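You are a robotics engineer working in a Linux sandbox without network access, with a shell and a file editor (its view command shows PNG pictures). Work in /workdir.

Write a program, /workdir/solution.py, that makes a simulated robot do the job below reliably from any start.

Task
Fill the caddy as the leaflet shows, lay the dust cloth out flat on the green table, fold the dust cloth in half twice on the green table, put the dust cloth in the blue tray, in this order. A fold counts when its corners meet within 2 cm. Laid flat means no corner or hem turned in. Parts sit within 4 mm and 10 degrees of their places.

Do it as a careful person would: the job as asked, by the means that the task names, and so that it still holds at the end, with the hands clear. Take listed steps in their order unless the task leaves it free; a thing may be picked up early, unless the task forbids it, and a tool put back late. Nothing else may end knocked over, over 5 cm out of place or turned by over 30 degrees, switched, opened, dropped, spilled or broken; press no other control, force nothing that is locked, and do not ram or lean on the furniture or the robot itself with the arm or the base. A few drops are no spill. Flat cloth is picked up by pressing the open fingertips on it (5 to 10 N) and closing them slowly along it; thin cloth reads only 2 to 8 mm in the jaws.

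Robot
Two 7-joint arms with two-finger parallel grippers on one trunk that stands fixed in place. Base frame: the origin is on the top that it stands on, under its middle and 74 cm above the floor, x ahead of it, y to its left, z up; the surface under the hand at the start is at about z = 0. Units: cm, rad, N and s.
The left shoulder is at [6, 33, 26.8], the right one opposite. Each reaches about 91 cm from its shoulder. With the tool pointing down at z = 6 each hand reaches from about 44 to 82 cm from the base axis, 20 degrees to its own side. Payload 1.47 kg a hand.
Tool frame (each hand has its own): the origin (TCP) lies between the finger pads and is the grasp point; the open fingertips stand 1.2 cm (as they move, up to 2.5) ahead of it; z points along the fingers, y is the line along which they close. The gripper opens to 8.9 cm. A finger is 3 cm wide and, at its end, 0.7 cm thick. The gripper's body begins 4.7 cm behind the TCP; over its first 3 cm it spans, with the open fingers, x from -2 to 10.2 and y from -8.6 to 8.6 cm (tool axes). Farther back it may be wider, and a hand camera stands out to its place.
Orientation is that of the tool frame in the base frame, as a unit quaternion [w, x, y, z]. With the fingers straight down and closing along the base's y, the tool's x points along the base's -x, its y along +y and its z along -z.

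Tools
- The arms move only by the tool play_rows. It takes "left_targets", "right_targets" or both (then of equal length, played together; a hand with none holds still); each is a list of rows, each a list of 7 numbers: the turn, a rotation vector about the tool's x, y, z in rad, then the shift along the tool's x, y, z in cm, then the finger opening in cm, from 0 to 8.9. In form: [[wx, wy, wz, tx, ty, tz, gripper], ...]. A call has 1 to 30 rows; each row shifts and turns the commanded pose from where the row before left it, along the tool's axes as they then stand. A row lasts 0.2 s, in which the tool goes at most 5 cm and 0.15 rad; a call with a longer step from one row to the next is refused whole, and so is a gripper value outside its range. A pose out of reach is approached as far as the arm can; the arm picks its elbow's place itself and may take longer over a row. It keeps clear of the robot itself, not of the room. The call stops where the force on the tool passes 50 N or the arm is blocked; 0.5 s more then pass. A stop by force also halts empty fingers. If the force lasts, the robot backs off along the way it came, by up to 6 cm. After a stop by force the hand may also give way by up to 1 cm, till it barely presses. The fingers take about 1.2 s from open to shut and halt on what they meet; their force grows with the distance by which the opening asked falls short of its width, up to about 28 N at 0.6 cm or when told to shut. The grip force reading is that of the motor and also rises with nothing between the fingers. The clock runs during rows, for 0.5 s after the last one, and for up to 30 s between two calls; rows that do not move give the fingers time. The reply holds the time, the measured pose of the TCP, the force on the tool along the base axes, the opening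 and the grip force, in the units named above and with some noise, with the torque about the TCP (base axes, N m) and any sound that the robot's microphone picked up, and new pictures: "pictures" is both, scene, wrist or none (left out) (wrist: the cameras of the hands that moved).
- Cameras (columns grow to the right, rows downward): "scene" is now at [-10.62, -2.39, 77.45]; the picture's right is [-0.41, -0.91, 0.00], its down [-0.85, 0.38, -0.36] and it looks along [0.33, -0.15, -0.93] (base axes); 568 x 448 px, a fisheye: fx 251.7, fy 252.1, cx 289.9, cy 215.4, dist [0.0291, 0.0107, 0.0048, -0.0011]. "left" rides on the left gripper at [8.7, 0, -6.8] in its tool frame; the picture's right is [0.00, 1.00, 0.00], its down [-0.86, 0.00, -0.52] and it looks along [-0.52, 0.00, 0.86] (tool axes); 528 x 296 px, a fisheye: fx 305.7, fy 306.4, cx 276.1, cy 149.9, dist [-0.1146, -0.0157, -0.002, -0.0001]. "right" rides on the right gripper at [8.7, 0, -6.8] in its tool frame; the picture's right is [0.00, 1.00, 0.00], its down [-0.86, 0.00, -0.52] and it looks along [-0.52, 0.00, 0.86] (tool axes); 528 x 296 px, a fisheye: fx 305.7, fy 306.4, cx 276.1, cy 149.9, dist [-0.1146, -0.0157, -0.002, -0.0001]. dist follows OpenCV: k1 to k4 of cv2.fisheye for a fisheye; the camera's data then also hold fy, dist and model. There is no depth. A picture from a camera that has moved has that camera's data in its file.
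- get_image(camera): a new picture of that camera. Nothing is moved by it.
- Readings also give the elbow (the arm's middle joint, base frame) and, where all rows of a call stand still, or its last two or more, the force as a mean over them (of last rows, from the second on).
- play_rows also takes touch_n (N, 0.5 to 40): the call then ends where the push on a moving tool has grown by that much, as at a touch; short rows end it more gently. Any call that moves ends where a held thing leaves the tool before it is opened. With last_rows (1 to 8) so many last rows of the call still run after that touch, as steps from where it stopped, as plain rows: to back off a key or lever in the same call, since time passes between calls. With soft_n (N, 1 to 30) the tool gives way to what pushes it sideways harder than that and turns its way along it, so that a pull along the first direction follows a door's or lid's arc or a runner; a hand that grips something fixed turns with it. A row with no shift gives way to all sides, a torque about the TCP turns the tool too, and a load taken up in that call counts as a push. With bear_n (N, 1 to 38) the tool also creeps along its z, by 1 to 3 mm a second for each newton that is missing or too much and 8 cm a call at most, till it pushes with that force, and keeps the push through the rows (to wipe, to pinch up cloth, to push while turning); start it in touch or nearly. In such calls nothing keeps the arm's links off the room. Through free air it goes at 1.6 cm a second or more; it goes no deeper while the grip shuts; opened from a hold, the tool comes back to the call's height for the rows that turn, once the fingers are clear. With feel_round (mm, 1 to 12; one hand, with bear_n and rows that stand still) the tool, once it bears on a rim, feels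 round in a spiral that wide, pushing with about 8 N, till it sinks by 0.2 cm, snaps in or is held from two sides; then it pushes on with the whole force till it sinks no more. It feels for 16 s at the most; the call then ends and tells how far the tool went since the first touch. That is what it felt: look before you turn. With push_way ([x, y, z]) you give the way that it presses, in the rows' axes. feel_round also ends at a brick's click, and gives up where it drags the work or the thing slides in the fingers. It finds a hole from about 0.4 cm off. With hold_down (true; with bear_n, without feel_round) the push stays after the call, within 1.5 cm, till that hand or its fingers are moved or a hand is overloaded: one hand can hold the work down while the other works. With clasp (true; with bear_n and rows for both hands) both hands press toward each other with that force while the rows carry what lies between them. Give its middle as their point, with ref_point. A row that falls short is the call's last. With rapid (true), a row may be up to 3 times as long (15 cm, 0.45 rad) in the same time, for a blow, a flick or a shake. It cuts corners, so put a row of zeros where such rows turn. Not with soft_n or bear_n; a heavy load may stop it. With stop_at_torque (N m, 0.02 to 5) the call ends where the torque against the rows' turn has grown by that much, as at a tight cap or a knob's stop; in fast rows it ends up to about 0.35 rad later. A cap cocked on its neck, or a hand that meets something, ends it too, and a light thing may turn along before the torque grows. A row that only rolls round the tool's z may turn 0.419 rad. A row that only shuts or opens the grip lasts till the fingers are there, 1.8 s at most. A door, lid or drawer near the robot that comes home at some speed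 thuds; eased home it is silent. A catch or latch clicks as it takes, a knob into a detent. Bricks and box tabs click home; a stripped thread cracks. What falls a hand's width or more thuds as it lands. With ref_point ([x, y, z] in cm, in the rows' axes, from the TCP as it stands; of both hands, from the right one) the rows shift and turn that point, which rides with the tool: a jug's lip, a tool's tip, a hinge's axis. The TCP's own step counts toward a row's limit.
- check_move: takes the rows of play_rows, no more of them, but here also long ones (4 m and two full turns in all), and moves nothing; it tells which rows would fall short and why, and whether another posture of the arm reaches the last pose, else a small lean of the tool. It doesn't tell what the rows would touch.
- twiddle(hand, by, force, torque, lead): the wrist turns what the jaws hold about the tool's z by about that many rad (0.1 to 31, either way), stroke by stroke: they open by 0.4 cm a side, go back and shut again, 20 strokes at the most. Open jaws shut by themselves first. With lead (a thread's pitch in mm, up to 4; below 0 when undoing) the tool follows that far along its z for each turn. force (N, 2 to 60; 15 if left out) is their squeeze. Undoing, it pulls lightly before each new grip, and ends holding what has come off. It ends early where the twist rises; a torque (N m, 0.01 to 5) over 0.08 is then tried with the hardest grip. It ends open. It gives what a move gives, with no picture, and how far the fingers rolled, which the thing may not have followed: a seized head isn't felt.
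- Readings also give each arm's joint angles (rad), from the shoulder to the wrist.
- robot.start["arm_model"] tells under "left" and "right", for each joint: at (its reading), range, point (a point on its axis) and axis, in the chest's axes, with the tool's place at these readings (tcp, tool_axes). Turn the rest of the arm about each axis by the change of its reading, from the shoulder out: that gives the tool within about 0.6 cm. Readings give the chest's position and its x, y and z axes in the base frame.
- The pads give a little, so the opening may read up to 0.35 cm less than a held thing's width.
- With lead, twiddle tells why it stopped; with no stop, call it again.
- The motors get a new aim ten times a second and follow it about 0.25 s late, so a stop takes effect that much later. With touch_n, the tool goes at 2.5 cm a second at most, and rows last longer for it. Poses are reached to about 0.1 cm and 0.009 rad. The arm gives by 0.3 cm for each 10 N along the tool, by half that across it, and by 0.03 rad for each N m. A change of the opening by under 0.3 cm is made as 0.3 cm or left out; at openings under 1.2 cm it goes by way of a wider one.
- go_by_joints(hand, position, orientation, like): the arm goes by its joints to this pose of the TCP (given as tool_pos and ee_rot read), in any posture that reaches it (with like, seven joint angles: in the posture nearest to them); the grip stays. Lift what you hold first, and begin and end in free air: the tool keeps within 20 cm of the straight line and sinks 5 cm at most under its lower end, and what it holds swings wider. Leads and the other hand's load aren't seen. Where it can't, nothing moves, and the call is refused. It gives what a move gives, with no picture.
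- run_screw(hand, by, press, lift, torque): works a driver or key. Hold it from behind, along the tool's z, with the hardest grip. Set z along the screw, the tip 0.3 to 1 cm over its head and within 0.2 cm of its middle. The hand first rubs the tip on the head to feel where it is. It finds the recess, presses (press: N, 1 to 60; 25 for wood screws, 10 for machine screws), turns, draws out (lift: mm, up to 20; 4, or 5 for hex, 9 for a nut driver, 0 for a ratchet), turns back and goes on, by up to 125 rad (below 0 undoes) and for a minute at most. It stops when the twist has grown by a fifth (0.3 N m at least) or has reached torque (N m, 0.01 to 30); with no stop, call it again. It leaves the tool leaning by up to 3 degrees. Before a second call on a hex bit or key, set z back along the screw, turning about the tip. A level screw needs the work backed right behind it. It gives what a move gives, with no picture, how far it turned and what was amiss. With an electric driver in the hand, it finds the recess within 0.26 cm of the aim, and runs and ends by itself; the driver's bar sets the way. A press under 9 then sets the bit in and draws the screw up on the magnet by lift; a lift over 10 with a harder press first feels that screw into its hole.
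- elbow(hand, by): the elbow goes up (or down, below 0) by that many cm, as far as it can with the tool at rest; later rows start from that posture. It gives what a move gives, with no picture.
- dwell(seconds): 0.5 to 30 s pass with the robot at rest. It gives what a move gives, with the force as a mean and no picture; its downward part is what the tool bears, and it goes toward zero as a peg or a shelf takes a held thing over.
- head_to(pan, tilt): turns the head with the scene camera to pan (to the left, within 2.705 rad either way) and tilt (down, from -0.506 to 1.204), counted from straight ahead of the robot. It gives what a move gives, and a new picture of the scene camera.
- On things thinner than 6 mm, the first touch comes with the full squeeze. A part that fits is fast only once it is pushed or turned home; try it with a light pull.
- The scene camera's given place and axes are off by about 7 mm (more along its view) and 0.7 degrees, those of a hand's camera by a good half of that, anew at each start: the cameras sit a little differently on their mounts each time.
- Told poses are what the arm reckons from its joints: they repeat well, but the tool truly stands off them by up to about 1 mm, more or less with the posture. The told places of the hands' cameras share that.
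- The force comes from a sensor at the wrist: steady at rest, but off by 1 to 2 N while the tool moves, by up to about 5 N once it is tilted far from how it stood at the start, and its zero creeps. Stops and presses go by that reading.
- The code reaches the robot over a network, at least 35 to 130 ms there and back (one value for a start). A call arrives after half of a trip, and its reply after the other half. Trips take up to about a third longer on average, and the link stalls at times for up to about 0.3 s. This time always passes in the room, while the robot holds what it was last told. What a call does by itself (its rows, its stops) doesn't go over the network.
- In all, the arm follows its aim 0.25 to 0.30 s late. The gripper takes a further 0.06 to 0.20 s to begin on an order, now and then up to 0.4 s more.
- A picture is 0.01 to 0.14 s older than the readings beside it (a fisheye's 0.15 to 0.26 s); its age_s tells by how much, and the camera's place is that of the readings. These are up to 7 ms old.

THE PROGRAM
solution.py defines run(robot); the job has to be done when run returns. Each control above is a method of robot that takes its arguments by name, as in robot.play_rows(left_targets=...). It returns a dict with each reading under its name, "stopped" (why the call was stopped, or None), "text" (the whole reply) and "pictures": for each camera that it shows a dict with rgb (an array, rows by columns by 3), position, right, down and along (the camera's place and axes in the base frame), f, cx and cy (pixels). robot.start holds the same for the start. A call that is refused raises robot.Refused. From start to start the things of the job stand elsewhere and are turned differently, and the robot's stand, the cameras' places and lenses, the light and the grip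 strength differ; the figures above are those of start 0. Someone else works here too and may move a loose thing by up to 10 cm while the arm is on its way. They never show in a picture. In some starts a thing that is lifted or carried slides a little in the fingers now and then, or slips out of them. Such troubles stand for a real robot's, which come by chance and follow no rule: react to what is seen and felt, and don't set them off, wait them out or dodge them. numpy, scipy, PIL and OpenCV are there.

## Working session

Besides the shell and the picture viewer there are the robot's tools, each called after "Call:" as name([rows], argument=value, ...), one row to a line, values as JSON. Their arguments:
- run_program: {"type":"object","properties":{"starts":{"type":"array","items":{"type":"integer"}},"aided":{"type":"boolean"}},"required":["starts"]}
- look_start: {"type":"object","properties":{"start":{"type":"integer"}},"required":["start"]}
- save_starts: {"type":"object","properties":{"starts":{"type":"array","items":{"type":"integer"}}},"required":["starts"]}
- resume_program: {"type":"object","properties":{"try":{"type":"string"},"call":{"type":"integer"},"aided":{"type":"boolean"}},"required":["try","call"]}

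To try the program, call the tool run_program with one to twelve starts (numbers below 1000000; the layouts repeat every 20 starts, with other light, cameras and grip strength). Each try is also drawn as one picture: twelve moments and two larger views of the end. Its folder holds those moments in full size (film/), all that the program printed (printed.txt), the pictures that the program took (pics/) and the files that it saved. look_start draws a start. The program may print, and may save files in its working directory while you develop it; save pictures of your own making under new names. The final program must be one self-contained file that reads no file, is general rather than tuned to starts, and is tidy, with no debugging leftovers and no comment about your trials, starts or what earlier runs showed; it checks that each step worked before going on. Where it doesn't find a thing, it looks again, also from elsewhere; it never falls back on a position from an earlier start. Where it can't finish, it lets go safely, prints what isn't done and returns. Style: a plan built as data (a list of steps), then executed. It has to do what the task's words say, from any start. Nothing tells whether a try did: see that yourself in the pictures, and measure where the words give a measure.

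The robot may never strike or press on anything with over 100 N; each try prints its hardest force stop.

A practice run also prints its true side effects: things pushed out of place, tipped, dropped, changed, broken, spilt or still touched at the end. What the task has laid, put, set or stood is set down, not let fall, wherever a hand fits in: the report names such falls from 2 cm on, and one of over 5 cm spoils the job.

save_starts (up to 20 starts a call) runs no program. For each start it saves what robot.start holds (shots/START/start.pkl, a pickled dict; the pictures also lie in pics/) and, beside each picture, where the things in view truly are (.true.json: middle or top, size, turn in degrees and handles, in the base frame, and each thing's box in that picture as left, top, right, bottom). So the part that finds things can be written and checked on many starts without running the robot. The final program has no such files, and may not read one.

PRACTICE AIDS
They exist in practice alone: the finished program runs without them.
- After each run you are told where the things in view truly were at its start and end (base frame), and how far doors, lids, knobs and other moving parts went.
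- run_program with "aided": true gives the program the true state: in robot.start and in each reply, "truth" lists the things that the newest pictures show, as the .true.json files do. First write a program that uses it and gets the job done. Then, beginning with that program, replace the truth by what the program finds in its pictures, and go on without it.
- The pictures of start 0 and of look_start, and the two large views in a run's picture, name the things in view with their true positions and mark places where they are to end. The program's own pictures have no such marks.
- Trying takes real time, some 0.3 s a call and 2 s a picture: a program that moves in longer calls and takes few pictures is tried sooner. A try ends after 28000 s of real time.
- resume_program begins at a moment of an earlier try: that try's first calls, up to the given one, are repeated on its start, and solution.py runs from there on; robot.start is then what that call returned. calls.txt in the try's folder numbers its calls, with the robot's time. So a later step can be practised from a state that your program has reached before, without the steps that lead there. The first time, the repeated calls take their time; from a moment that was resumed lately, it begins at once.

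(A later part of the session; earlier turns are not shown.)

```bash
cd /workdir && cat src/b_parts.py src/d_caddy.py
```

```text
# ---------------------------------------------------------------- the caddy and its parts

CADDY_HALF, CADDY_TOP = np.array([10.02, 6.24]), 2.5
WELLS = {'yellow pot': (6.21, 2.78), 'blue pot': (0.0, 2.78), 'green pot': (-6.21, 2.78)}
BRUSH_HOLE, PEG = (6.22, -3.32), (-5.48, -3.35)
WELL_RADIUS, HOLE_RADIUS, PEG_RADIUS, PEG_TOP = 2.32, 0.81, 1.1, 5.4
POT_HEIGHT, LID_RADIUS, DOT_RADIUS = 6.0, 2.27, 1.38
TAPE_HEIGHT, TAPE_RADIUS, CORE_RADIUS = 2.4, 2.55, 1.43
BRUSH_FOOT, BRUSH_LENGTH, HANDLE_LENGTH, HANDLE_RADIUS, FERRULE_RADIUS = 0.6, 12.5, 7.43, 0.66, 0.8
LEAFLET_HALF, LEAFLET_HEIGHT, LEAFLET_SLOPE, LEAFLET_DEPTH = 21.0, 26.5, 0.45, 19.3
FLAT_ON_TABLE = (5, 5, 0, 0, 0, 0)


def caddy_shape(camera):
    edges = [circle_edge((*well, CADDY_TOP), WELL_RADIUS, +1) for well in WELLS.values()]
    edges.append(circle_edge((*BRUSH_HOLE, CADDY_TOP), HOLE_RADIUS, +1, 16))
    return edges + box_edges(camera, CADDY_HALF, CADDY_TOP)


def pot_shape(camera):
    lid = UP * POT_HEIGHT
    return [circle_edge(lid, DOT_RADIUS, +1), circle_edge(lid, LID_RADIUS, -1, facing=-camera)]


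def tape_shape(camera):
    top = UP * TAPE_HEIGHT
    return [circle_edge(top, CORE_RADIUS, +1), circle_edge(top, TAPE_RADIUS, -1)]


def brush_shape(camera):
    side = np.append(unit(heading(camera) + 90), 0)
    edges = [line_edge(way * HANDLE_RADIUS + UP * 2.8, way * HANDLE_RADIUS + UP * 6.0, -way, 6) for way in (side, -side)]
    points, tangents, _ = circle_edge(UP * HANDLE_LENGTH, FERRULE_RADIUS, +1, 60, facing=camera, arc=40)
    return edges + [(points, tangents, np.tile(-UP, (len(points), 1)))]


def held_brush_shape(camera):
    points, tangents, _ = circle_edge((0, 0, 0), HANDLE_RADIUS, +1, 36, facing=camera, arc=50)
    return brush_shape(camera) + [(points, tangents, np.tile(UP, (len(points), 1)))]


def caddy_pattern(u, v):
    outside = np.maximum(np.abs(u) - CADDY_HALF[0], np.abs(v) - CADDY_HALF[1])
    pattern = np.where(outside < 0, 1.0, np.where(outside < 2, 0.0, np.nan))
    for well in WELLS.values():
        pattern[np.hypot(u - well[0], v - well[1]) < WELL_RADIUS] = 0.35
    pattern[np.hypot(u - BRUSH_HOLE[0], v - BRUSH_HOLE[1]) < HOLE_RADIUS] = 0.1
    return pattern


def ring_pattern(inner, outer, middle):
    def pattern(u, v):
        r = np.hypot(u, v)
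        return np.select([r < inner, r < outer, r < outer + 0.9], [middle, 1.0, 0.15], np.nan)
    return pattern


def leaflet_pattern(u, v):
    """The foot of the leaflet's face lies along u, and the face leans back toward +v."""
    outside = np.maximum(np.abs(u) - LEAFLET_HALF, -v)
    return np.where((outside < 2.5) & (v < 2.5), (outside < 0) * 1.0, np.nan)


def best_place(views, grid, z, channel, pattern, radius, yaws=(0,)):
    """The pose at which one of the views looks most like a pattern at a height, and how much."""
    found = []
    for view in views:
        likeness, yaw = match(channel(view.colours(grid.points(z))), grid, pattern, radius, yaws)
        cell = peak(likeness)
        found.append((likeness[cell], pose(grid.xy[cell], 0, yaw[cell])))
    return max(found, key=lambda f: f[0])


def find_leaflet(views):
    """Pose of the middle of the leaflet's front foot, or None."""
    def paper(rgb):
        return np.clip(redness(rgb), -40, 0) + np.minimum(whiteness(rgb), 150) / 4
    likeness, where = best_place(views, Grid(2, 40, -112, -25, 0.5), 0, paper, leaflet_pattern, 24, range(60, 121, 3))
    return where if likeness > 0.55 else None


def find_caddy(views, grid, yaws=range(0, 360, 6)):
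    likeness, where = best_place(views, grid, CADDY_TOP, warmth, caddy_pattern, 14.5, yaws)
    return where if likeness > 0.6 else None


def lid_name(view, where):
    """Which pot it is, by the colour of its dot against its white lid."""
    dot, ring = (np.nanmedian(view.colours(to_base(where, circle_edge(UP * POT_HEIGHT, r, 1)[0])[None])[0], 0)
                 for r in (0.7, 1.8))
    red, _, blue = np.log((dot + 5) / (ring + 5))
    return 'yellow pot' if red - blue > 0.3 else 'blue pot' if blue - red > 0.35 else 'green pot'


def find_pot(views, grid, name, foot=0.0):
    found = []
    for view in views:
        likeness, _ = match(whiteness(view.colours(grid.points(foot + POT_HEIGHT))), grid,
                            ring_pattern(DOT_RADIUS, LID_RADIUS, 0.25), 3.3)
        while likeness.max() > 0.55:
            rough = pose(grid.xy[peak(likeness)], foot)
            likeness[norm(grid.xy - rough[:2]) < 3.5] = 0
            where, (share,), _ = fit_shape([view], pot_shape, whiteness, rough, FLAT_ON_TABLE, (0.5, 0.3))
            if share > 0.6 and lid_name(view, where) == name:
                found.append((share, where))
    return max(found, key=lambda f: f[0])[1] if found else None


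def find_tape(views, grid, foot=0.0):
    found = []
    for view in views:
        likeness, rough = best_place([view], grid, foot + TAPE_HEIGHT, blueness,
                                     ring_pattern(CORE_RADIUS, TAPE_RADIUS, 0.0), 3.6)
        if likeness > 0.55:
            where, (share,), _ = fit_shape([view], tape_shape, blueness, at_height(rough, foot), FLAT_ON_TABLE, (0.5, 0.3))
            found.append((share, where))
    share, where = max(found, key=lambda f: f[0], default=(0, None))
    return where if share > 0.6 else None


def find_brush(views, grid, foot=BRUSH_FOOT):
    """The brush stands where a plumb line runs through red from end to end of its handle."""
    def red_along(view, heights):
        colours = [redness(view.colours(grid.points(foot + z))) for z in heights]
        return np.mean(np.clip((np.nan_to_num(colours) - 35) / 25, 0, 1), 0)

    score = sum(red_along(view, np.linspace(2.2, 6.2, 9)) - 0.5 * red_along(view, (-0.3, 7.6, 8.3)) for view in views)
    score *= grid.possible
    if score.max() < 0.5:
        return None
    rough = pose(grid.xy[peak(score)], foot)
    where, shares, _ = fit_shape(views, brush_shape, deep_redness, rough, FLAT_ON_TABLE, (0.6, 0.4, 0.3))
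    return where if max(shares) > 0.55 else None


# ---------------------------------------------------------------- filling the caddy

class Part:
    """What is known of a part.  Its pose is that of the middle of its foot."""

    def __init__(self, seat, seat_z, rim_z, table_z, height, radius, width, grip_z, shape, channel, find):
        self.seat, self.seat_z, self.rim_z, self.table_z = seat, seat_z, rim_z, table_z
        self.height, self.radius, self.width, self.grip_z = height, radius, width, grip_z
        self.shape, self.channel, self.find = shape, channel, find


def pot(name):
    return Part(WELLS[name], 0.6, CADDY_TOP, 0.0, POT_HEIGHT, LID_RADIUS, 4.5, 5.8, pot_shape, whiteness,
                lambda views, grid, foot: find_pot(views, grid, name, foot))


PARTS = {name: pot(name) for name in WELLS}
PARTS['tape roll'] = Part(PEG, 2.55, PEG_TOP, 0.0, TAPE_HEIGHT, TAPE_RADIUS, 5.0, 2.9, tape_shape, blueness, find_tape)
PARTS['brush'] = Part(BRUSH_HOLE, 0.6, CADDY_TOP, BRUSH_FOOT, BRUSH_LENGTH, 1.1, 1.8, 8.5, held_brush_shape, deep_redness,
                      find_brush)
LOOKOUTS = [pose((28, -78), 42, 150, unit(-30) * 25), pose((30, -55), 42, 180, (25, 0)),
            pose((30, -36), 40, 180, (20, 0)), pose((38, -66), 36, 180, (10, 0)), pose((28, -84), 36, 120, (0, -10))]
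TRAVEL_Z = 23.0


class Caddy:
    """The right hand's work at the caddy."""

    def __init__(self, arms):
        self.arms = arms
        self.leaflet = self.where = None
        self.parts = {}
        self.seated = set()

    def grid(self, near=None, cell=0.3):
        """Where to search: round a place or the whole side of the table, but not on the leaflet's drawings."""
        grid = Grid(2, 60, -104, -8, cell) if near is None else Grid.around(near, 16 + 20 * cell, cell)
        if self.leaflet is not None:
            grid.possible = gap_to_leaflet(grid.points(0), self.leaflet) > 1.5
        return grid

    def seat(self, name):
        part = PARTS[name]
        return pose(to_base(self.where, (*part.seat, 0)), part.seat_z)

    def note_caddy(self, view):
        """Bring the caddy's pose up to date from a view; False if it isn't seen."""
        for rough in (lambda: self.where, lambda: find_caddy([view], self.grid(self.where, 0.5))):
            guess = rough()
            if guess is not None:
                where, (share,), _ = fit_shape([view], caddy_shape, lightness, guess, (5, 5, 0, 20, 0, 0))
                if share > 0.25:
                    self.where = where
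                    self.parts.update({name: self.seat(name) for name in self.seated})
                    return True
        return False

    def note_parts(self, views, names):
        """Bring the poses of parts on the table up to date; gives the names of those seen."""
        found = {name: PARTS[name].find(views, self.grid(self.parts.get(name)), PARTS[name].table_z) for name in names}
        found = {name: where for name, where in found.items() if where is not None}
        self.parts.update(found)
        return set(found)

    def survey(self, names):
        """Look over the table from one place after another till the caddy and these parts are found."""
        views = []
        for name in names:
            self.parts.pop(name, None)
        self.arms.rise(RIGHT, 40)
        for lookout in LOOKOUTS:
            self.arms.go({RIGHT: lookout}, rest=1)
            views.append(self.arms.look(RIGHT))
            if len(views) < 2:
                continue
            if self.leaflet is None:
                self.leaflet = find_leaflet(views)
            if self.where is None or not any(self.note_caddy(view) for view in views):
                where = find_caddy(views, self.grid(cell=0.5))
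                self.where = self.where if where is None else where
            self.note_parts(views, [name for name in names if name not in self.parts])
            if self.where is not None and self.leaflet is not None and set(names) <= set(self.parts):
                return views
        if self.where is None:
            raise Trouble('the caddy was not found')
        return views

    def calibrate(self):
        """See the caddy from three sides, which shows how the camera really sits on the hand."""
        for _ in range(3):
            views = self.survey(list(PARTS))[:2]
            close = []
            for turn in (-75, 0, 75):
                station = pose(self.where[:2] + (3, 0), TRAVEL_Z, 180 + turn)
                self.arms.go({RIGHT: station}, rest=1)
                close.append(self.arms.look(RIGHT))
            where, shares, mount = fit_shape(close + views, caddy_shape, lightness, self.where, (5, 5, 0, 20, 0, 0),
                                             (1.3, 0.8, 0.5, 0.3, 0.3), np.zeros(6))
            if min(shares[:3]) > 0.5:
                self.where, self.arms.mount[RIGHT] = where, mount
                return
        raise Trouble('the caddy could not be measured')

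    def room(self, points, but=None):
        """The least gap between some points and the things on the table."""
        gaps = [gap_to_post(points, SHOULDER[RIGHT], 8.0, 60), gap_to_box(points, self.where, CADDY_HALF, CADDY_TOP - 1.2),
                gap_to_post(points, to_base(self.where, (*PEG, 0)), PEG_RADIUS, PEG_TOP) + (9 if but == 'tape roll' else 0)]
        if self.leaflet is not None:
            gaps.append(gap_to_leaflet(points, self.leaflet) - 0.5)
        for name, where in self.parts.items():
            if name != but:
                gaps.append(gap_to_post(points, where, PARTS[name].radius, where[2] + PARTS[name].height))
        if but != 'brush' and 'brush' in self.parts and 'brush' not in self.seated:
            gaps.append(gap_to_post(points, self.parts['brush'], 2.9, 2.5))
        return min(gap.min() for gap in gaps)

    def roomiest(self, name, stations, opening):
        """Of some hand poses, the one with enough room, little pitch and a short turn of the wrist."""
        outline = hand_outline(opening)
        yaw = self.arms.pose(RIGHT)[3]

        def merit(p):
            room = min(self.room(to_base(shifted(p, z=lift), outline), name) for lift in (0, 2, 4))
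            return min(room, 2.0) - norm(p[4:]) / 15 - abs(p[3] - yaw) / 400 - abs(p[3] - 180 - azimuth(RIGHT, p)) / 400

        stations = [p for p in stations if wrist_in_reach(RIGHT, p)]
        if not stations:
            raise Trouble(f'the {name} is out of reach')
        return max(stations, key=merit)

    def grasp_pose(self, name):
        part, where = PARTS[name], self.parts[name]
        return self.roomiest(name, [easy_pose(RIGHT, where, where[2] + part.grip_z, pitch, turn)
                                    for turn in range(-160, 161, 10) for pitch in (0, -12, 12, -22)], part.width + 1.6)

    def pick(self, name):
        """Take a part up; gives its pose at the moment of gripping."""
        part, arms = PARTS[name], self.arms
        loose = [other for other in PARTS if other not in self.seated]
        for _ in range(5):
            if name not in self.parts:
                self.survey(loose)
            if name not in self.parts:
                raise Trouble(f'the {name} was not found')
            grasp = self.grasp_pose(name)
            hover = at_height(grasp, self.parts[name][2] + part.height + 4.5)
            if name == 'brush':
                hover = shifted(hover, unit(grasp[3]) * -3)
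            hover[2] = max(hover[2], 11)
            arms.go({RIGHT: at_height(arms.pose(RIGHT), TRAVEL_Z - 5)}, {RIGHT: at_height(hover, TRAVEL_Z - 5)}, {RIGHT: hover},
                    opening={RIGHT: part.width + 1.6}, rest=1)
            before = self.parts[name]
            view = arms.look(RIGHT)
            self.note_caddy(view)
            if name not in self.note_parts([view], loose):
                del self.parts[name]
                continue
            if norm((self.parts[name] - before)[:2]) > 1.0:
                continue
            grasp[:2] = self.parts[name][:2]
            arms.go({RIGHT: at_height(grasp, hover[2] - 1)})
            if arms.move({RIGHT: grasp}, step=0.5, touch_n=6):
                arms.fingers({RIGHT: 0})
                if abs(arms.width(RIGHT) - part.width) < 0.6:
                    return self.parts.pop(name)
                arms.fingers({RIGHT: part.width + 1.6})
            arms.rise(RIGHT, hover[2])
        raise Trouble(f'the {name} could not be gripped')

    def see_in_hand(self, name, view, expected):
        """The held part's pose as the hand's camera shows it, or None.  It slides and swings about the grip."""
        part = PARTS[name]
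        pivot = UP * min(part.grip_z, part.height)

        def shape(camera):
            return [(points - pivot, *rest) for points, *rest in part.shape(camera + pivot)]

        guess = np.concatenate([to_base(expected, pivot), expected[3:]])
        fits = [fit_shape([view], shape, part.channel, shifted(guess, z=-sunk), (0.04, 0.04, 1, 0, 1, 1), (0.7, 0.4, 0.3))
                for sunk in (0, 0.8, 1.6)]
        where, (share,), _ = max(fits, key=lambda fit: round(fit[1][0], 1))
        return np.concatenate([to_base(where, -pivot), where[3:]]) if share > 0.5 else None

    def carry_height(self, name, start, goal, held):
        """The lowest height at which the hand and the part it holds pass over everything between two poses."""
        part = PARTS[name]
        foot = np.vstack([circle_edge((0, 0, 0), part.radius, 1, 12)[0]])
        outline = np.vstack([hand_outline(part.width), to_local(start, to_base(held, foot))])
        z = start[2] - held[2] + max(part.rim_z, 3.7) + 1.0
        while z < TRAVEL_Z + 2 and min(self.room(to_base(at_height(p, z), outline)) for p in np.linspace(start, goal, 30)) < 1.2:
            z += 1.0
        return z

    def bring_over_seat(self, name, held):
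        """Carry the held part to above its seat; gives its pose there."""
        part, arms = PARTS[name], self.arms
        for _ in range(4):
            here, seat = arms.pose(RIGHT), self.seat(name)
            goal = self.roomiest(name, [carried(here, held, pose(seat, part.seat_z, held[3] + turn))
                                        for turn in range(-360, 361, 10)], part.width + 1.0)
            z = self.carry_height(name, here, goal, held)
            arms.go({RIGHT: at_height(here, z)}, step=2)
            arms.go({RIGHT: at_height(goal, z)}, step=3, rest=1)
            held = carried(held, here, arms.pose(RIGHT))
            view = arms.look(RIGHT)
            seen = self.see_in_hand(name, view, held)
            if seen is None and abs(arms.width(RIGHT) - part.width) > 0.6:
                raise Trouble(f'the {name} is not in the fingers')
            held = held if seen is None else seen
            if not self.note_caddy(view):
                here = arms.pose(RIGHT)
                arms.go({RIGHT: at_height(here, 30)}, rest=1)
                held = carried(held, here, arms.pose(RIGHT))
                self.note_caddy(arms.look(RIGHT))
            elif norm((self.seat(name) - seat)[:2]) < 1.0:
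                return held
        raise Trouble('the caddy is not where it was')

    def let_in(self, name, held):
        """Let the held part down into its seat, feeling for it if need be; False if it stays on the rim."""
        part, arms = PARTS[name], self.arms
        goal = carried(arms.pose(RIGHT), held, pose(self.seat(name), part.seat_z, held[3]))
        rim = shifted(goal, z=part.rim_z - part.seat_z + 0.6)
        arms.go({RIGHT: at_height(rim, arms.pose(RIGHT)[2])}, {RIGHT: rim}, step=1.5, rest=1)
        arms.go({RIGHT: rim})
        arms.move({RIGHT: goal}, step=0.2, touch_n=4)
        if arms.pose(RIGHT)[2] > goal[2] + 0.5:
            down = (tool_axes(arms.pose(RIGHT)).T @ -UP).tolist()
            arms.move(opening={RIGHT: 0}, rest=2, bear_n=7, feel_round=4, push_way=down)
        return arms.pose(RIGHT)[2] < goal[2] + 0.5

    def place(self, name, held):
        part, arms = PARTS[name], self.arms
        for _ in range(4):
            held = self.bring_over_seat(name, held)
            over = arms.pose(RIGHT)
            if self.let_in(name, held):
                arms.fingers({RIGHT: part.width + 1.0})
                arms.rise(RIGHT, part.seat_z + part.height + 4, step=2)
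                return
            held = carried(held, over, arms.pose(RIGHT))
        raise Trouble(f'the {name} does not go into its place')

    def is_seated(self, name):
        part, arms = PARTS[name], self.arms
        for z, back in ((18, 3), (20, 6)):
            arms.rise(RIGHT, 18)
            here = arms.pose(RIGHT)
            arms.go({RIGHT: pose(self.seat(name)[:2] - unit(here[3]) * back, z, here[3], here[4:])}, rest=1)
            view = arms.look(RIGHT)
            self.note_caddy(view)
            where = part.find([view], Grid.around(self.seat(name), 6, 0.2), part.seat_z)
            if where is not None and norm((where - self.seat(name))[:2]) < 0.4:
                return True
        return False

    def stow(self, name):
        """Put a part in its place, and start over if it slips on the way."""
        for _ in range(3):
            try:
                self.place(name, self.pick(name))
            except Trouble:
                self.arms.fingers({RIGHT: self.arms.opening[RIGHT]}, rest=6)
                if self.arms.width(RIGHT) > 1 and self.arms.opening[RIGHT] == 0:
                    raise
                self.arms.rise(RIGHT, 18)
            if self.is_seated(name):
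                self.seated.add(name)
                self.parts[name] = self.seat(name)
                return
        raise Trouble(f'the {name} does not sit in its place')
```

```bash
cd /workdir && cat dev/tail_full.py dev/spy.py dev/exp.py dev/pics.py dev/build.sh; ls runs | tail -20; for s in 3 11 14 6; do echo == $s; cat runs/052_start$s/res.txt; done
```

```text
SPY = None
def note(*a): res('n%d t%d' % (SPY.n, SPY.t), *a)
def cloth_truth():
    c = [t for t in SPY.truth if t['name'] == 'dust cloth']
    if not c or 'own_corners' not in c[0]: return ''
    C = np.array(c[0]['own_corners']); return 'true sides %s open %s top %s' % (sides(C).tolist(), c[0]['lies_open'], c[0]['top_z'])
def after(owner, name, tell):
    f = getattr(owner, name)
    def wrapped(*a, **k):
        r = f(*a, **k); note(name, tell(r, *a)); return r
    setattr(owner, name, wrapped)
after(Spreader, 'stretch', lambda r, s, *a: '%s %.1f w %s' % (r, s.span or 0, [s.arms.width(h) for h in SIDE]))
after(Spreader, 'catch_lowest', lambda r, s, h, *a: '%s w %s' % (OTHER[h], s.arms.width(OTHER[h])))
def true_lowest():
    c = [t for t in SPY.truth if t['name'] == 'dust cloth']
    return sorted(c[0]['own_corners'], key=lambda q: q[2])[:2] if c and 'own_corners' in c[0] else ''
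after(Spreader, 'find_lowest', lambda r, s, *a: '%s true %s' % (None if r is None else r.round(1), true_lowest()))
after(Cloth, 'pinch_tip', lambda r, s, h, *a: '%s %s w %s' % (h, r, s.arms.width(h)))
after(Sheet, 'measures', lambda r, s, *a: '%s mid %s way %.1f %.1f x %.1f flaw %.1f %s' % (r, s.middle.round(1), s.way, s.depth, s.width, s.flaw, cloth_truth()))
after(Folder, 'grip_at_edge', lambda r, s, *a: [s.arms.width(h) for h in SIDE])
after(Folder, 'near_end', lambda r, s, *a: '%s %.1f' % (r[0].round(1), r[1]))
after(Tray, 'find_edges', lambda r, s: '%.1f %.1f home %s' % (s.far_edge, s.left_edge, s.home[[0, 1, 3]].round(1)))
real_plan, real_run = plan, run
def dump(objs, name):
    arms, caddy, tray, cloth = objs
    state = [{k: v for k, v in o.__dict__.items() if k not in ('robot', 'reading', 'arms', 'caddy', 'tray')} for o in objs]
    pickle.dump((name, state), open('state_%d.pkl' % SPY.n, 'wb'))
RESUME, FRESH_STARTS, STOP_AFTER, NO_CADDY = None, 1, None, False
def plan(*objs):
    steps = real_plan(*objs); out = []; skip = [None]
    if RESUME:
        skip[0], state = pickle.load(open(RESUME, 'rb'))
        for o, d in zip(objs, state): o.__dict__.update(d)
        if 'left_tool_pos' not in objs[0].reading: objs[0].reading = SPY.dwell(seconds=0.5)
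    for name, action, back in steps:
        def step(name=name, action=action):
            if skip[0] and name != skip[0]: return
            skip[0] = None
            if NO_CADDY and 'in the caddy' in name: return
            dump(objs, name); note('>>', name)
            try: action()
            except Exception as e:
                note('!!', repr(e)[:200], '@', '>'.join(f.name for f in traceback.extract_tb(e.__traceback__)[1:] if f.name not in ('wrapped', '<lambda>'))); raise
            if name == STOP_AFTER: raise SystemExit
        out.append((name, step, back))
    return out
def run(robot):
    global SPY, print
    SPY = Spy(robot); said = []; real_print = print; print = lambda *a, **k: real_print(*a, **k) if k else said.append(' '.join(map(str, a)))
    try: real_run(SPY)
    except SystemExit: said.append('stopped early')
    finally: real_print(len(said) - 1, 'troubles;', said[-1][:100] if said else '')

# ---- dev only
import sys, time, json, pickle, traceback
np.set_printoptions(precision=2, suppress=True, linewidth=200)
LOG = open('log.txt', 'w', buffering=1)
def log(*a): print(*a, file=LOG)
class Spy:
    def __init__(s, robot): s.r = robot; s.start = robot.start; s.n = 0; s.truth = robot.start.get('truth', []); s.t = 0; s.Refused = robot.Refused
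    def __getattr__(s, name):
        f = getattr(s.r, name)
        def call(**kw):
            r = f(**kw); s.n += 1
            if r.get('truth'): s.truth = r['truth']
            who = '>'.join(fr.name for fr in traceback.extract_stack()[:-1] if fr.name not in ('play', 'move', 'go', 'run', '<module>', 'call', 'wrapped', '<lambda>', '<genexpr>', 'real_run', 'step') and 'solution' in fr.filename)
            s.t = r.get('t', s.t)
            if name == 'get_image':
                c = [t for t in r.get('truth') or [] if t['name'] == 'dust cloth']
                log(s.n, who, 'PIC', kw['camera'], *([str(c[0].get('own_corners')).replace(' ', ''), c[0].get('lies_open'), c[0].get('top_z')] if c else [])); return r
            if name == 'head_to': log(s.n, who, 'HEAD '); return r
            if 'left_tool_pos' not in r: log(s.n, who, name, r['text'][:100]); return r
            a = Arms.__new__(Arms); a.reading = r
            hands = [h for h in (LEFT, RIGHT) if h + '_targets' in kw or kw.get('hand') == h]
            odd = [l[l.find("(row"):][:130] if "(row" in l else l[:150] for l in r['text'].split('\n') if any(w in l for w in ('out of reach', 'sound', 'fall short', 'felt', 'sank'))]
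            log(s.n, who, 't%.0f' % r['t'], *[f"{h[0]}{a.pose(h).round(1).tolist()} F{a.force(h).round(1).tolist()} w{a.width(h)} e{np.round(r[h+'_elbow']).astype(int).tolist()}".replace(' ', '').replace('F', ' F').replace('w', ' w').replace('e[', ' e[') for h in hands], (r['stopped'] or '').split(':')[-1][:42], *odd)
            return r
        return call
def trace(owner, *names):
    for name in names:
        def make(f, name):
            def wrapped(*a, **k):
                r = f(*a, **k); log('   =', name, *[x for x in a if isinstance(x, str)], str(r)[:300].replace('array', '').replace('\n', '')); return r
            return wrapped
        if isinstance(owner, dict): owner[name] = make(owner[name], name)
        else: setattr(owner, name, make(getattr(owner, name), name))
def truth(robot, tag='', cam='scene'):
    r = robot.get_image(camera=cam)
    for t in robot.truth:
        if t['name'] == 'dust cloth':
            log('   TRUTH', tag, t['own_corners'], 'open', t['lies_open'], 'top', t['top_z']); return np.array(t['own_corners'])

def corners(robot, cam='scene'):
    robot.get_image(camera=cam)
    t = [t for t in robot.truth if t['name'] == 'dust cloth'][0]
    return np.array(t['own_corners']), t
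def sides(C): return np.array([norm(C[i] - C[j]) for i, j in ((0,1),(2,3),(1,2),(0,3),(0,2),(1,3))]).round(1)
RES = open('res.txt', 'w', buffering=1)
def res(*a): print(*a, file=RES)
def report(robot, tag):
    C, t = corners(robot); res(tag, 'n', robot.n, sides(C), C.tolist(), t['lies_open'], t['top_z']); return C

def variant(options):
    import os
    f = '/workdir/my/counter'; k = int(open(f).read()) if os.path.exists(f) else 0
    open(f, 'w').write(str(k + 1)); res('variant', options[k % len(options)]); return options[k % len(options)]
def setup(robot, state):
    global SPY
    SPY = Spy(robot); arms = Arms(SPY); caddy, tray = Caddy(arms), Tray(arms); cloth = Cloth(arms, caddy, tray)
    for o, d in zip((arms, caddy, tray, cloth), pickle.load(open('/workdir/runs/' + state, 'rb'))[1]): o.__dict__.update(d)
    if 'left_tool_pos' not in arms.reading: arms.reading = SPY.dwell(seconds=0.5)
    for h in SIDE: arms.opening[h] = 0 if arms.width(h) < 1.5 else round(min(arms.width(h), 8.9), 1)
    return SPY, arms, caddy, tray, cloth
def rep(tag, cam='scene'):
    C, t = corners(SPY, cam); note(tag, str(C.tolist()).replace(' ', ''), sides(C), t['lies_open'], t['top_z']); return C
# pics.py scale cols run:n,n,.. ... : montage of the pictures taken at (or last before) these calls -> my/a.png
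import sys, glob, cv2, numpy as np
def pic_of(run, n):
    d = sorted(glob.glob(f'/workdir/runs/{run}' + ('' if '_' in run else '*')))[-1]
    calls = [int(l.split()[0]) for l in open(d + '/log.txt') if ' PIC ' in l or ' HEAD ' in l or (l.split()[1:2] == ['measure'] and 'w' not in l)]
    files = sorted(glob.glob(d + '/pics/*.png'), key=lambda f: int(f.split('/')[-1].split('_')[0]))
    files = files[len(files) - len(calls):]
    k = max(i for i, c in enumerate(calls) if c <= n)
    return files[k], calls[k]
def montage(ims, cols, scale=1, out='/workdir/my/a.png'):
    ims = [cv2.resize(i, None, fx=scale, fy=scale, interpolation=cv2.INTER_AREA) for i in ims]
    h, w = max(i.shape[0] for i in ims), max(i.shape[1] for i in ims)
    ims = [np.pad(i, ((0, h - i.shape[0]), (0, w - i.shape[1]), (0, 0))) for i in ims]
    while len(ims) % cols and len(ims) > cols: ims.append(ims[0] * 0)
    cv2.imwrite(out, np.vstack([np.hstack(ims[i:i + cols]) for i in range(0, len(ims), cols)]))
def label(im, t): cv2.putText(im, t, (3, 18), 0, .6, (0, 255, 255), 2); return im
def wanted(args): return [(a.split(':')[0].replace('s', '_start'), int(n)) for a in args for n in a.split(':')[1].split(',')]
if __name__ == '__main__':
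    ims = []
    for run, n in wanted(sys.argv[3:]):
        f, c = pic_of(run, n); im = cv2.imread(f)
        if 'scene' in f: im = im[40:336, 20:548]
        ims.append(label(im.copy(), f'{run[-7:]} {c} {f.split("_")[-1][0]}'))
    montage(ims, int(sys.argv[2]), float(sys.argv[1]))
#!/bin/bash
cd /workdir; cat src/*.py > solution.py
if [ -n "$1" ]; then cat dev/spy.py "$1" >> solution.py; fi
python3 -m py_compile solution.py && wc -l solution.py
049_start7
049_start9
050_start0
050_start18
050_start2
050_start3
050_start7
050_start9
051_start0
051_start18
051_start3
051_start6
051_start7
051_start9
052_start11
052_start14
052_start16
052_start3
052_start6
052_start9
== 3
n0 t0 >> measure the caddy
n16 t25 >> take the right hand aside
n17 t28 >> measure the tray and the table
n30 t51 find_edges 54.0 52.0 home [23.3  9.7 93.9]
n30 t51 >> make room for the cloth
n62 t111 >> lay the cloth flat
n72 t132 pinch_tip right True w 0.28
n82 t149 find_lowest [45.2  3.9 16.1] true [[45.1, 3.8, 15.7], [40.4, -4.6, 22.7]]
n86 t158 catch_lowest left w 0.2
n106 t197 find_lowest [41.8  6.4 19.3] true [[41.5, 6.8, 18.6], [36.0, -2.2, 31.0]]
n110 t208 catch_lowest right w 0.2
n113 t220 stretch True 51.2 w [0.2, 0.2]
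n125 t243 pinch_tip right True w 0.24
n127 t249 stretch True 36.3 w [0.2, 0.24]
n133 t265 !! Trouble('the cloth has not come open') @ lay_flat>lay_outward
n133 t265 >> make room for the cloth
n153 t288 >> lay the cloth flat
n163 t305 pinch_tip right True w 0.24
n173 t322 find_lowest [34.9 -4.3 13.5] true [[35.6, -3.5, 13.2], [42.3, 7.6, 24.5]]
n177 t332 catch_lowest left w 0.2
n194 t367 find_lowest None true [[43.2, 8.9, 16.6], [32.9, -3.1, 27.9]]
n203 t381 find_lowest [39.3 11.1 16.1] true [[39.9, 9.7, 15.9], [33.4, -5.1, 27.2]]
n207 t391 catch_lowest right w 0.2
n209 t402 stretch True 51.7 w [0.2, 0.2]
n220 t423 pinch_tip right True w 0.24
n222 t430 stretch True 41.2 w [0.2, 0.24]
n236 t458 pinch_tip left True w 0.24
n242 t469 pinch_tip right True w 0.24
n244 t475 stretch True 37.7 w [0.24, 0.24]
n261 t517 measures True mid [36.8 -0.2] way -0.0 30.8 x 44.7 flaw 0.6 true sides [31.0, 31.1, 44.4, 44.7, 54.0, 54.6] open 1.0 top 0.8
n261 t517 >> fold the cloth in half
n264 t520 measures True mid [36.9 -0.2] way 0.0 30.9 x 44.7 flaw 0.7 true sides [31.0, 31.1, 44.4, 44.7, 54.0, 54.6] open 1.0 top 0.8
n276 t556 measures False mid [36.4 -4.5] way -0.1 29.6 x 22.0 flaw 1.3 true sides [30.8, 31.3, 0.3, 0.6, 31.0, 31.1] open 0.52 top 0.9
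n276 t556 !! Trouble('the edges of the cloth do not meet') @ fold_once>inspect
== 11
n0 t0 >> measure the caddy
n11 t19 >> take the right hand aside
n12 t23 >> measure the tray and the table
n26 t47 find_edges 53.9 42.0 home [30.  -0.1 93.8]
n26 t47 >> make room for the cloth
n57 t107 >> lay the cloth flat
n67 t124 pinch_tip right True w 0.29
n77 t141 find_lowest [43.   0.3 15.5] true [[42.5, 0.1, 15.0], [35.1, -10.2, 21.8]]
n81 t151 catch_lowest left w 0.2
n99 t188 find_lowest [32.5 -1.9 17.7] true [[33.2, -3.6, 17.5], [44.8, 1.4, 28.4]]
n103 t201 catch_lowest right w 0.2
n106 t214 stretch True 51.9 w [0.2, 0.12]
n118 t237 pinch_tip right True w 0.12
n120 t244 stretch False 43.6 w [0.2, 0.0]
n134 t269 find_lowest [38.3 -4.5 16.4] true [[38.7, -4.3, 16.0], [42.1, 1.8, 26.6]]
n138 t282 catch_lowest right w 0.24
n141 t295 stretch True 52.0 w [0.2, 0.24]
n160 t338 pinch_tip left True w 0.24
n162 t345 stretch True 39.0 w [0.24, 0.24]
n168 t360 !! Trouble('the cloth has not come open') @ lay_flat>lay_outward
n168 t360 >> make room for the cloth
n186 t380 >> lay the cloth flat
n196 t397 pinch_tip right True w 0.36
n206 t417 find_lowest [ 30.6 -11.9  17.5] true [[31.4, -11.5, 17.0], [40.7, -10.0, 24.8]]
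n210 t429 catch_lowest left w 0.29
n228 t465 find_lowest [46.5 -2.3 16.8] true [[46.4, -1.6, 16.4], [40.5, 5.4, 25.3]]
n232 t478 catch_lowest right w 0.29
n235 t490 stretch True 52.1 w [0.29, 0.29]
n247 t513 pinch_tip left True w 0.24
n249 t520 stretch True 40.1 w [0.24, 0.24]
n255 t537 !! Trouble('the cloth has not come open') @ lay_flat>lay_outward
== 14
n0 t0 >> measure the caddy
n11 t18 >> take the right hand aside
n12 t21 >> measure the tray and the table
n25 t43 find_edges 54.0 51.9 home [ 31.5  11.7 117.6]
n25 t43 >> make room for the cloth
n57 t98 >> lay the cloth flat
n67 t115 pinch_tip right True w 0.28
n77 t132 find_lowest [43.8  2.1 16.6] true [[44.0, 1.9, 15.6], [43.3, -0.2, 22.6]]
n81 t141 catch_lowest left w 0.2
n101 t178 find_lowest [38.1  2.7 17.2] true [[38.5, 3.4, 16.9], [39.4, 11.0, 28.7]]
n105 t188 catch_lowest right w 0.2
n108 t200 stretch True 51.9 w [0.2, 0.2]
n120 t227 pinch_tip left True w 0.25
n122 t234 stretch True 39.9 w [0.25, 0.2]
n128 t249 !! Trouble('the cloth has not come open') @ lay_flat>lay_outward
n128 t249 >> make room for the cloth
n147 t270 >> lay the cloth flat
n157 t287 pinch_tip left True w 0.35
n167 t304 find_lowest None true [[34.1, -6.9, 14.3], [41.9, 3.0, 21.0]]
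n176 t317 find_lowest [35.4 -7.8 16.8] true [[35.6, -7.1, 15.3], [39.7, -4.0, 21.8]]
n180 t326 catch_lowest right w 0.2
n195 t356 find_lowest [ 42.6 -11.1  18.7] true [[43.9, -9.1, 18.7], [30.7, 3.0, 30.5]]
n199 t365 catch_lowest left w 0.2
n202 t377 stretch True 52.1 w [0.2, 0.2]
n214 t404 pinch_tip left True w 0.25
n216 t411 stretch True 38.8 w [0.25, 0.2]
n230 t439 pinch_tip left True w 0.25
n245 t473 pinch_tip right False w 5.6
n251 t486 pinch_tip right True w 0.25
n253 t492 stretch True 38.9 w [0.25, 0.25]
n271 t534 measures True mid [36.9 -0.1] way -1.0 30.9 x 44.7 flaw 0.5 true sides [31.5, 31.3, 44.6, 44.9, 54.7, 54.6] open 1.0 top 0.9
n271 t534 >> fold the cloth in half
n274 t537 measures True mid [36.8 -0.1] way -0.9 31.0 x 44.8 flaw 0.5 true sides [31.5, 31.3, 44.6, 44.9, 54.7, 54.6] open 1.0 top 0.9
n286 t573 measures False mid [36.6 -4.5] way -0.1 30.4 x 22.0 flaw 1.3 true sides [31.6, 31.3, 0.4, 0.3, 31.5, 31.4] open 0.52 top 0.6
n286 t573 !! Trouble('the edges of the cloth do not meet') @ fold_once>inspect
== 6
n0 t0 >> measure the caddy
n11 t18 >> take the right hand aside
n12 t21 >> measure the tray and the table
n26 t44 find_edges 49.2 46.7 home [26.5 14.2 94.8]
n26 t44 >> make room for the cloth
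n57 t94 >> lay the cloth flat
n74 t125 pinch_tip right True w 0.56
n84 t141 find_lowest [37.2  1.2 19.4] true [[37.4, 0.3, 18.4], [43.2, -6.8, 25.6]]
n88 t153 catch_lowest left w 0.36
n107 t188 find_lowest [35.2  9.3 20.7] true [[35.0, 9.1, 20.5], [34.9, -4.7, 26.4]]
n111 t198 catch_lowest right w 0.2
n114 t211 stretch True 51.7 w [0.36, 0.2]
n127 t237 pinch_tip right True w 0.2
n129 t243 stretch True 38.7 w [0.32, 0.2]
n135 t260 !! Trouble('the cloth has not come open') @ lay_flat>lay_outward
n135 t260 >> make room for the cloth
n153 t278 >> lay the cloth flat
n163 t298 pinch_tip right True w 0.36
n173 t316 find_lowest [43.5 -3.3 14.3] true [[43.1, -4.6, 13.0], [29.4, -7.7, 22.6]]
n186 t336 find_lowest [39.7 -4.7 16.4] true [[39.2, -5.7, 15.4], [26.9, -5.4, 26.0]]
n190 t346 catch_lowest left w 0.2
n205 t375 find_lowest [36.6  5.8 19.7] true [[37.6, 7.0, 18.7], [38.6, 3.5, 26.0]]
n209 t383 catch_lowest right w 0.2
n212 t396 stretch True 51.7 w [0.2, 0.2]
n225 t422 pinch_tip left True w 0.28
n227 t429 stretch True 38.4 w [0.24, 0.2]
n233 t443 !! Trouble('the cloth has not come open') @ lay_flat>lay_outward
```

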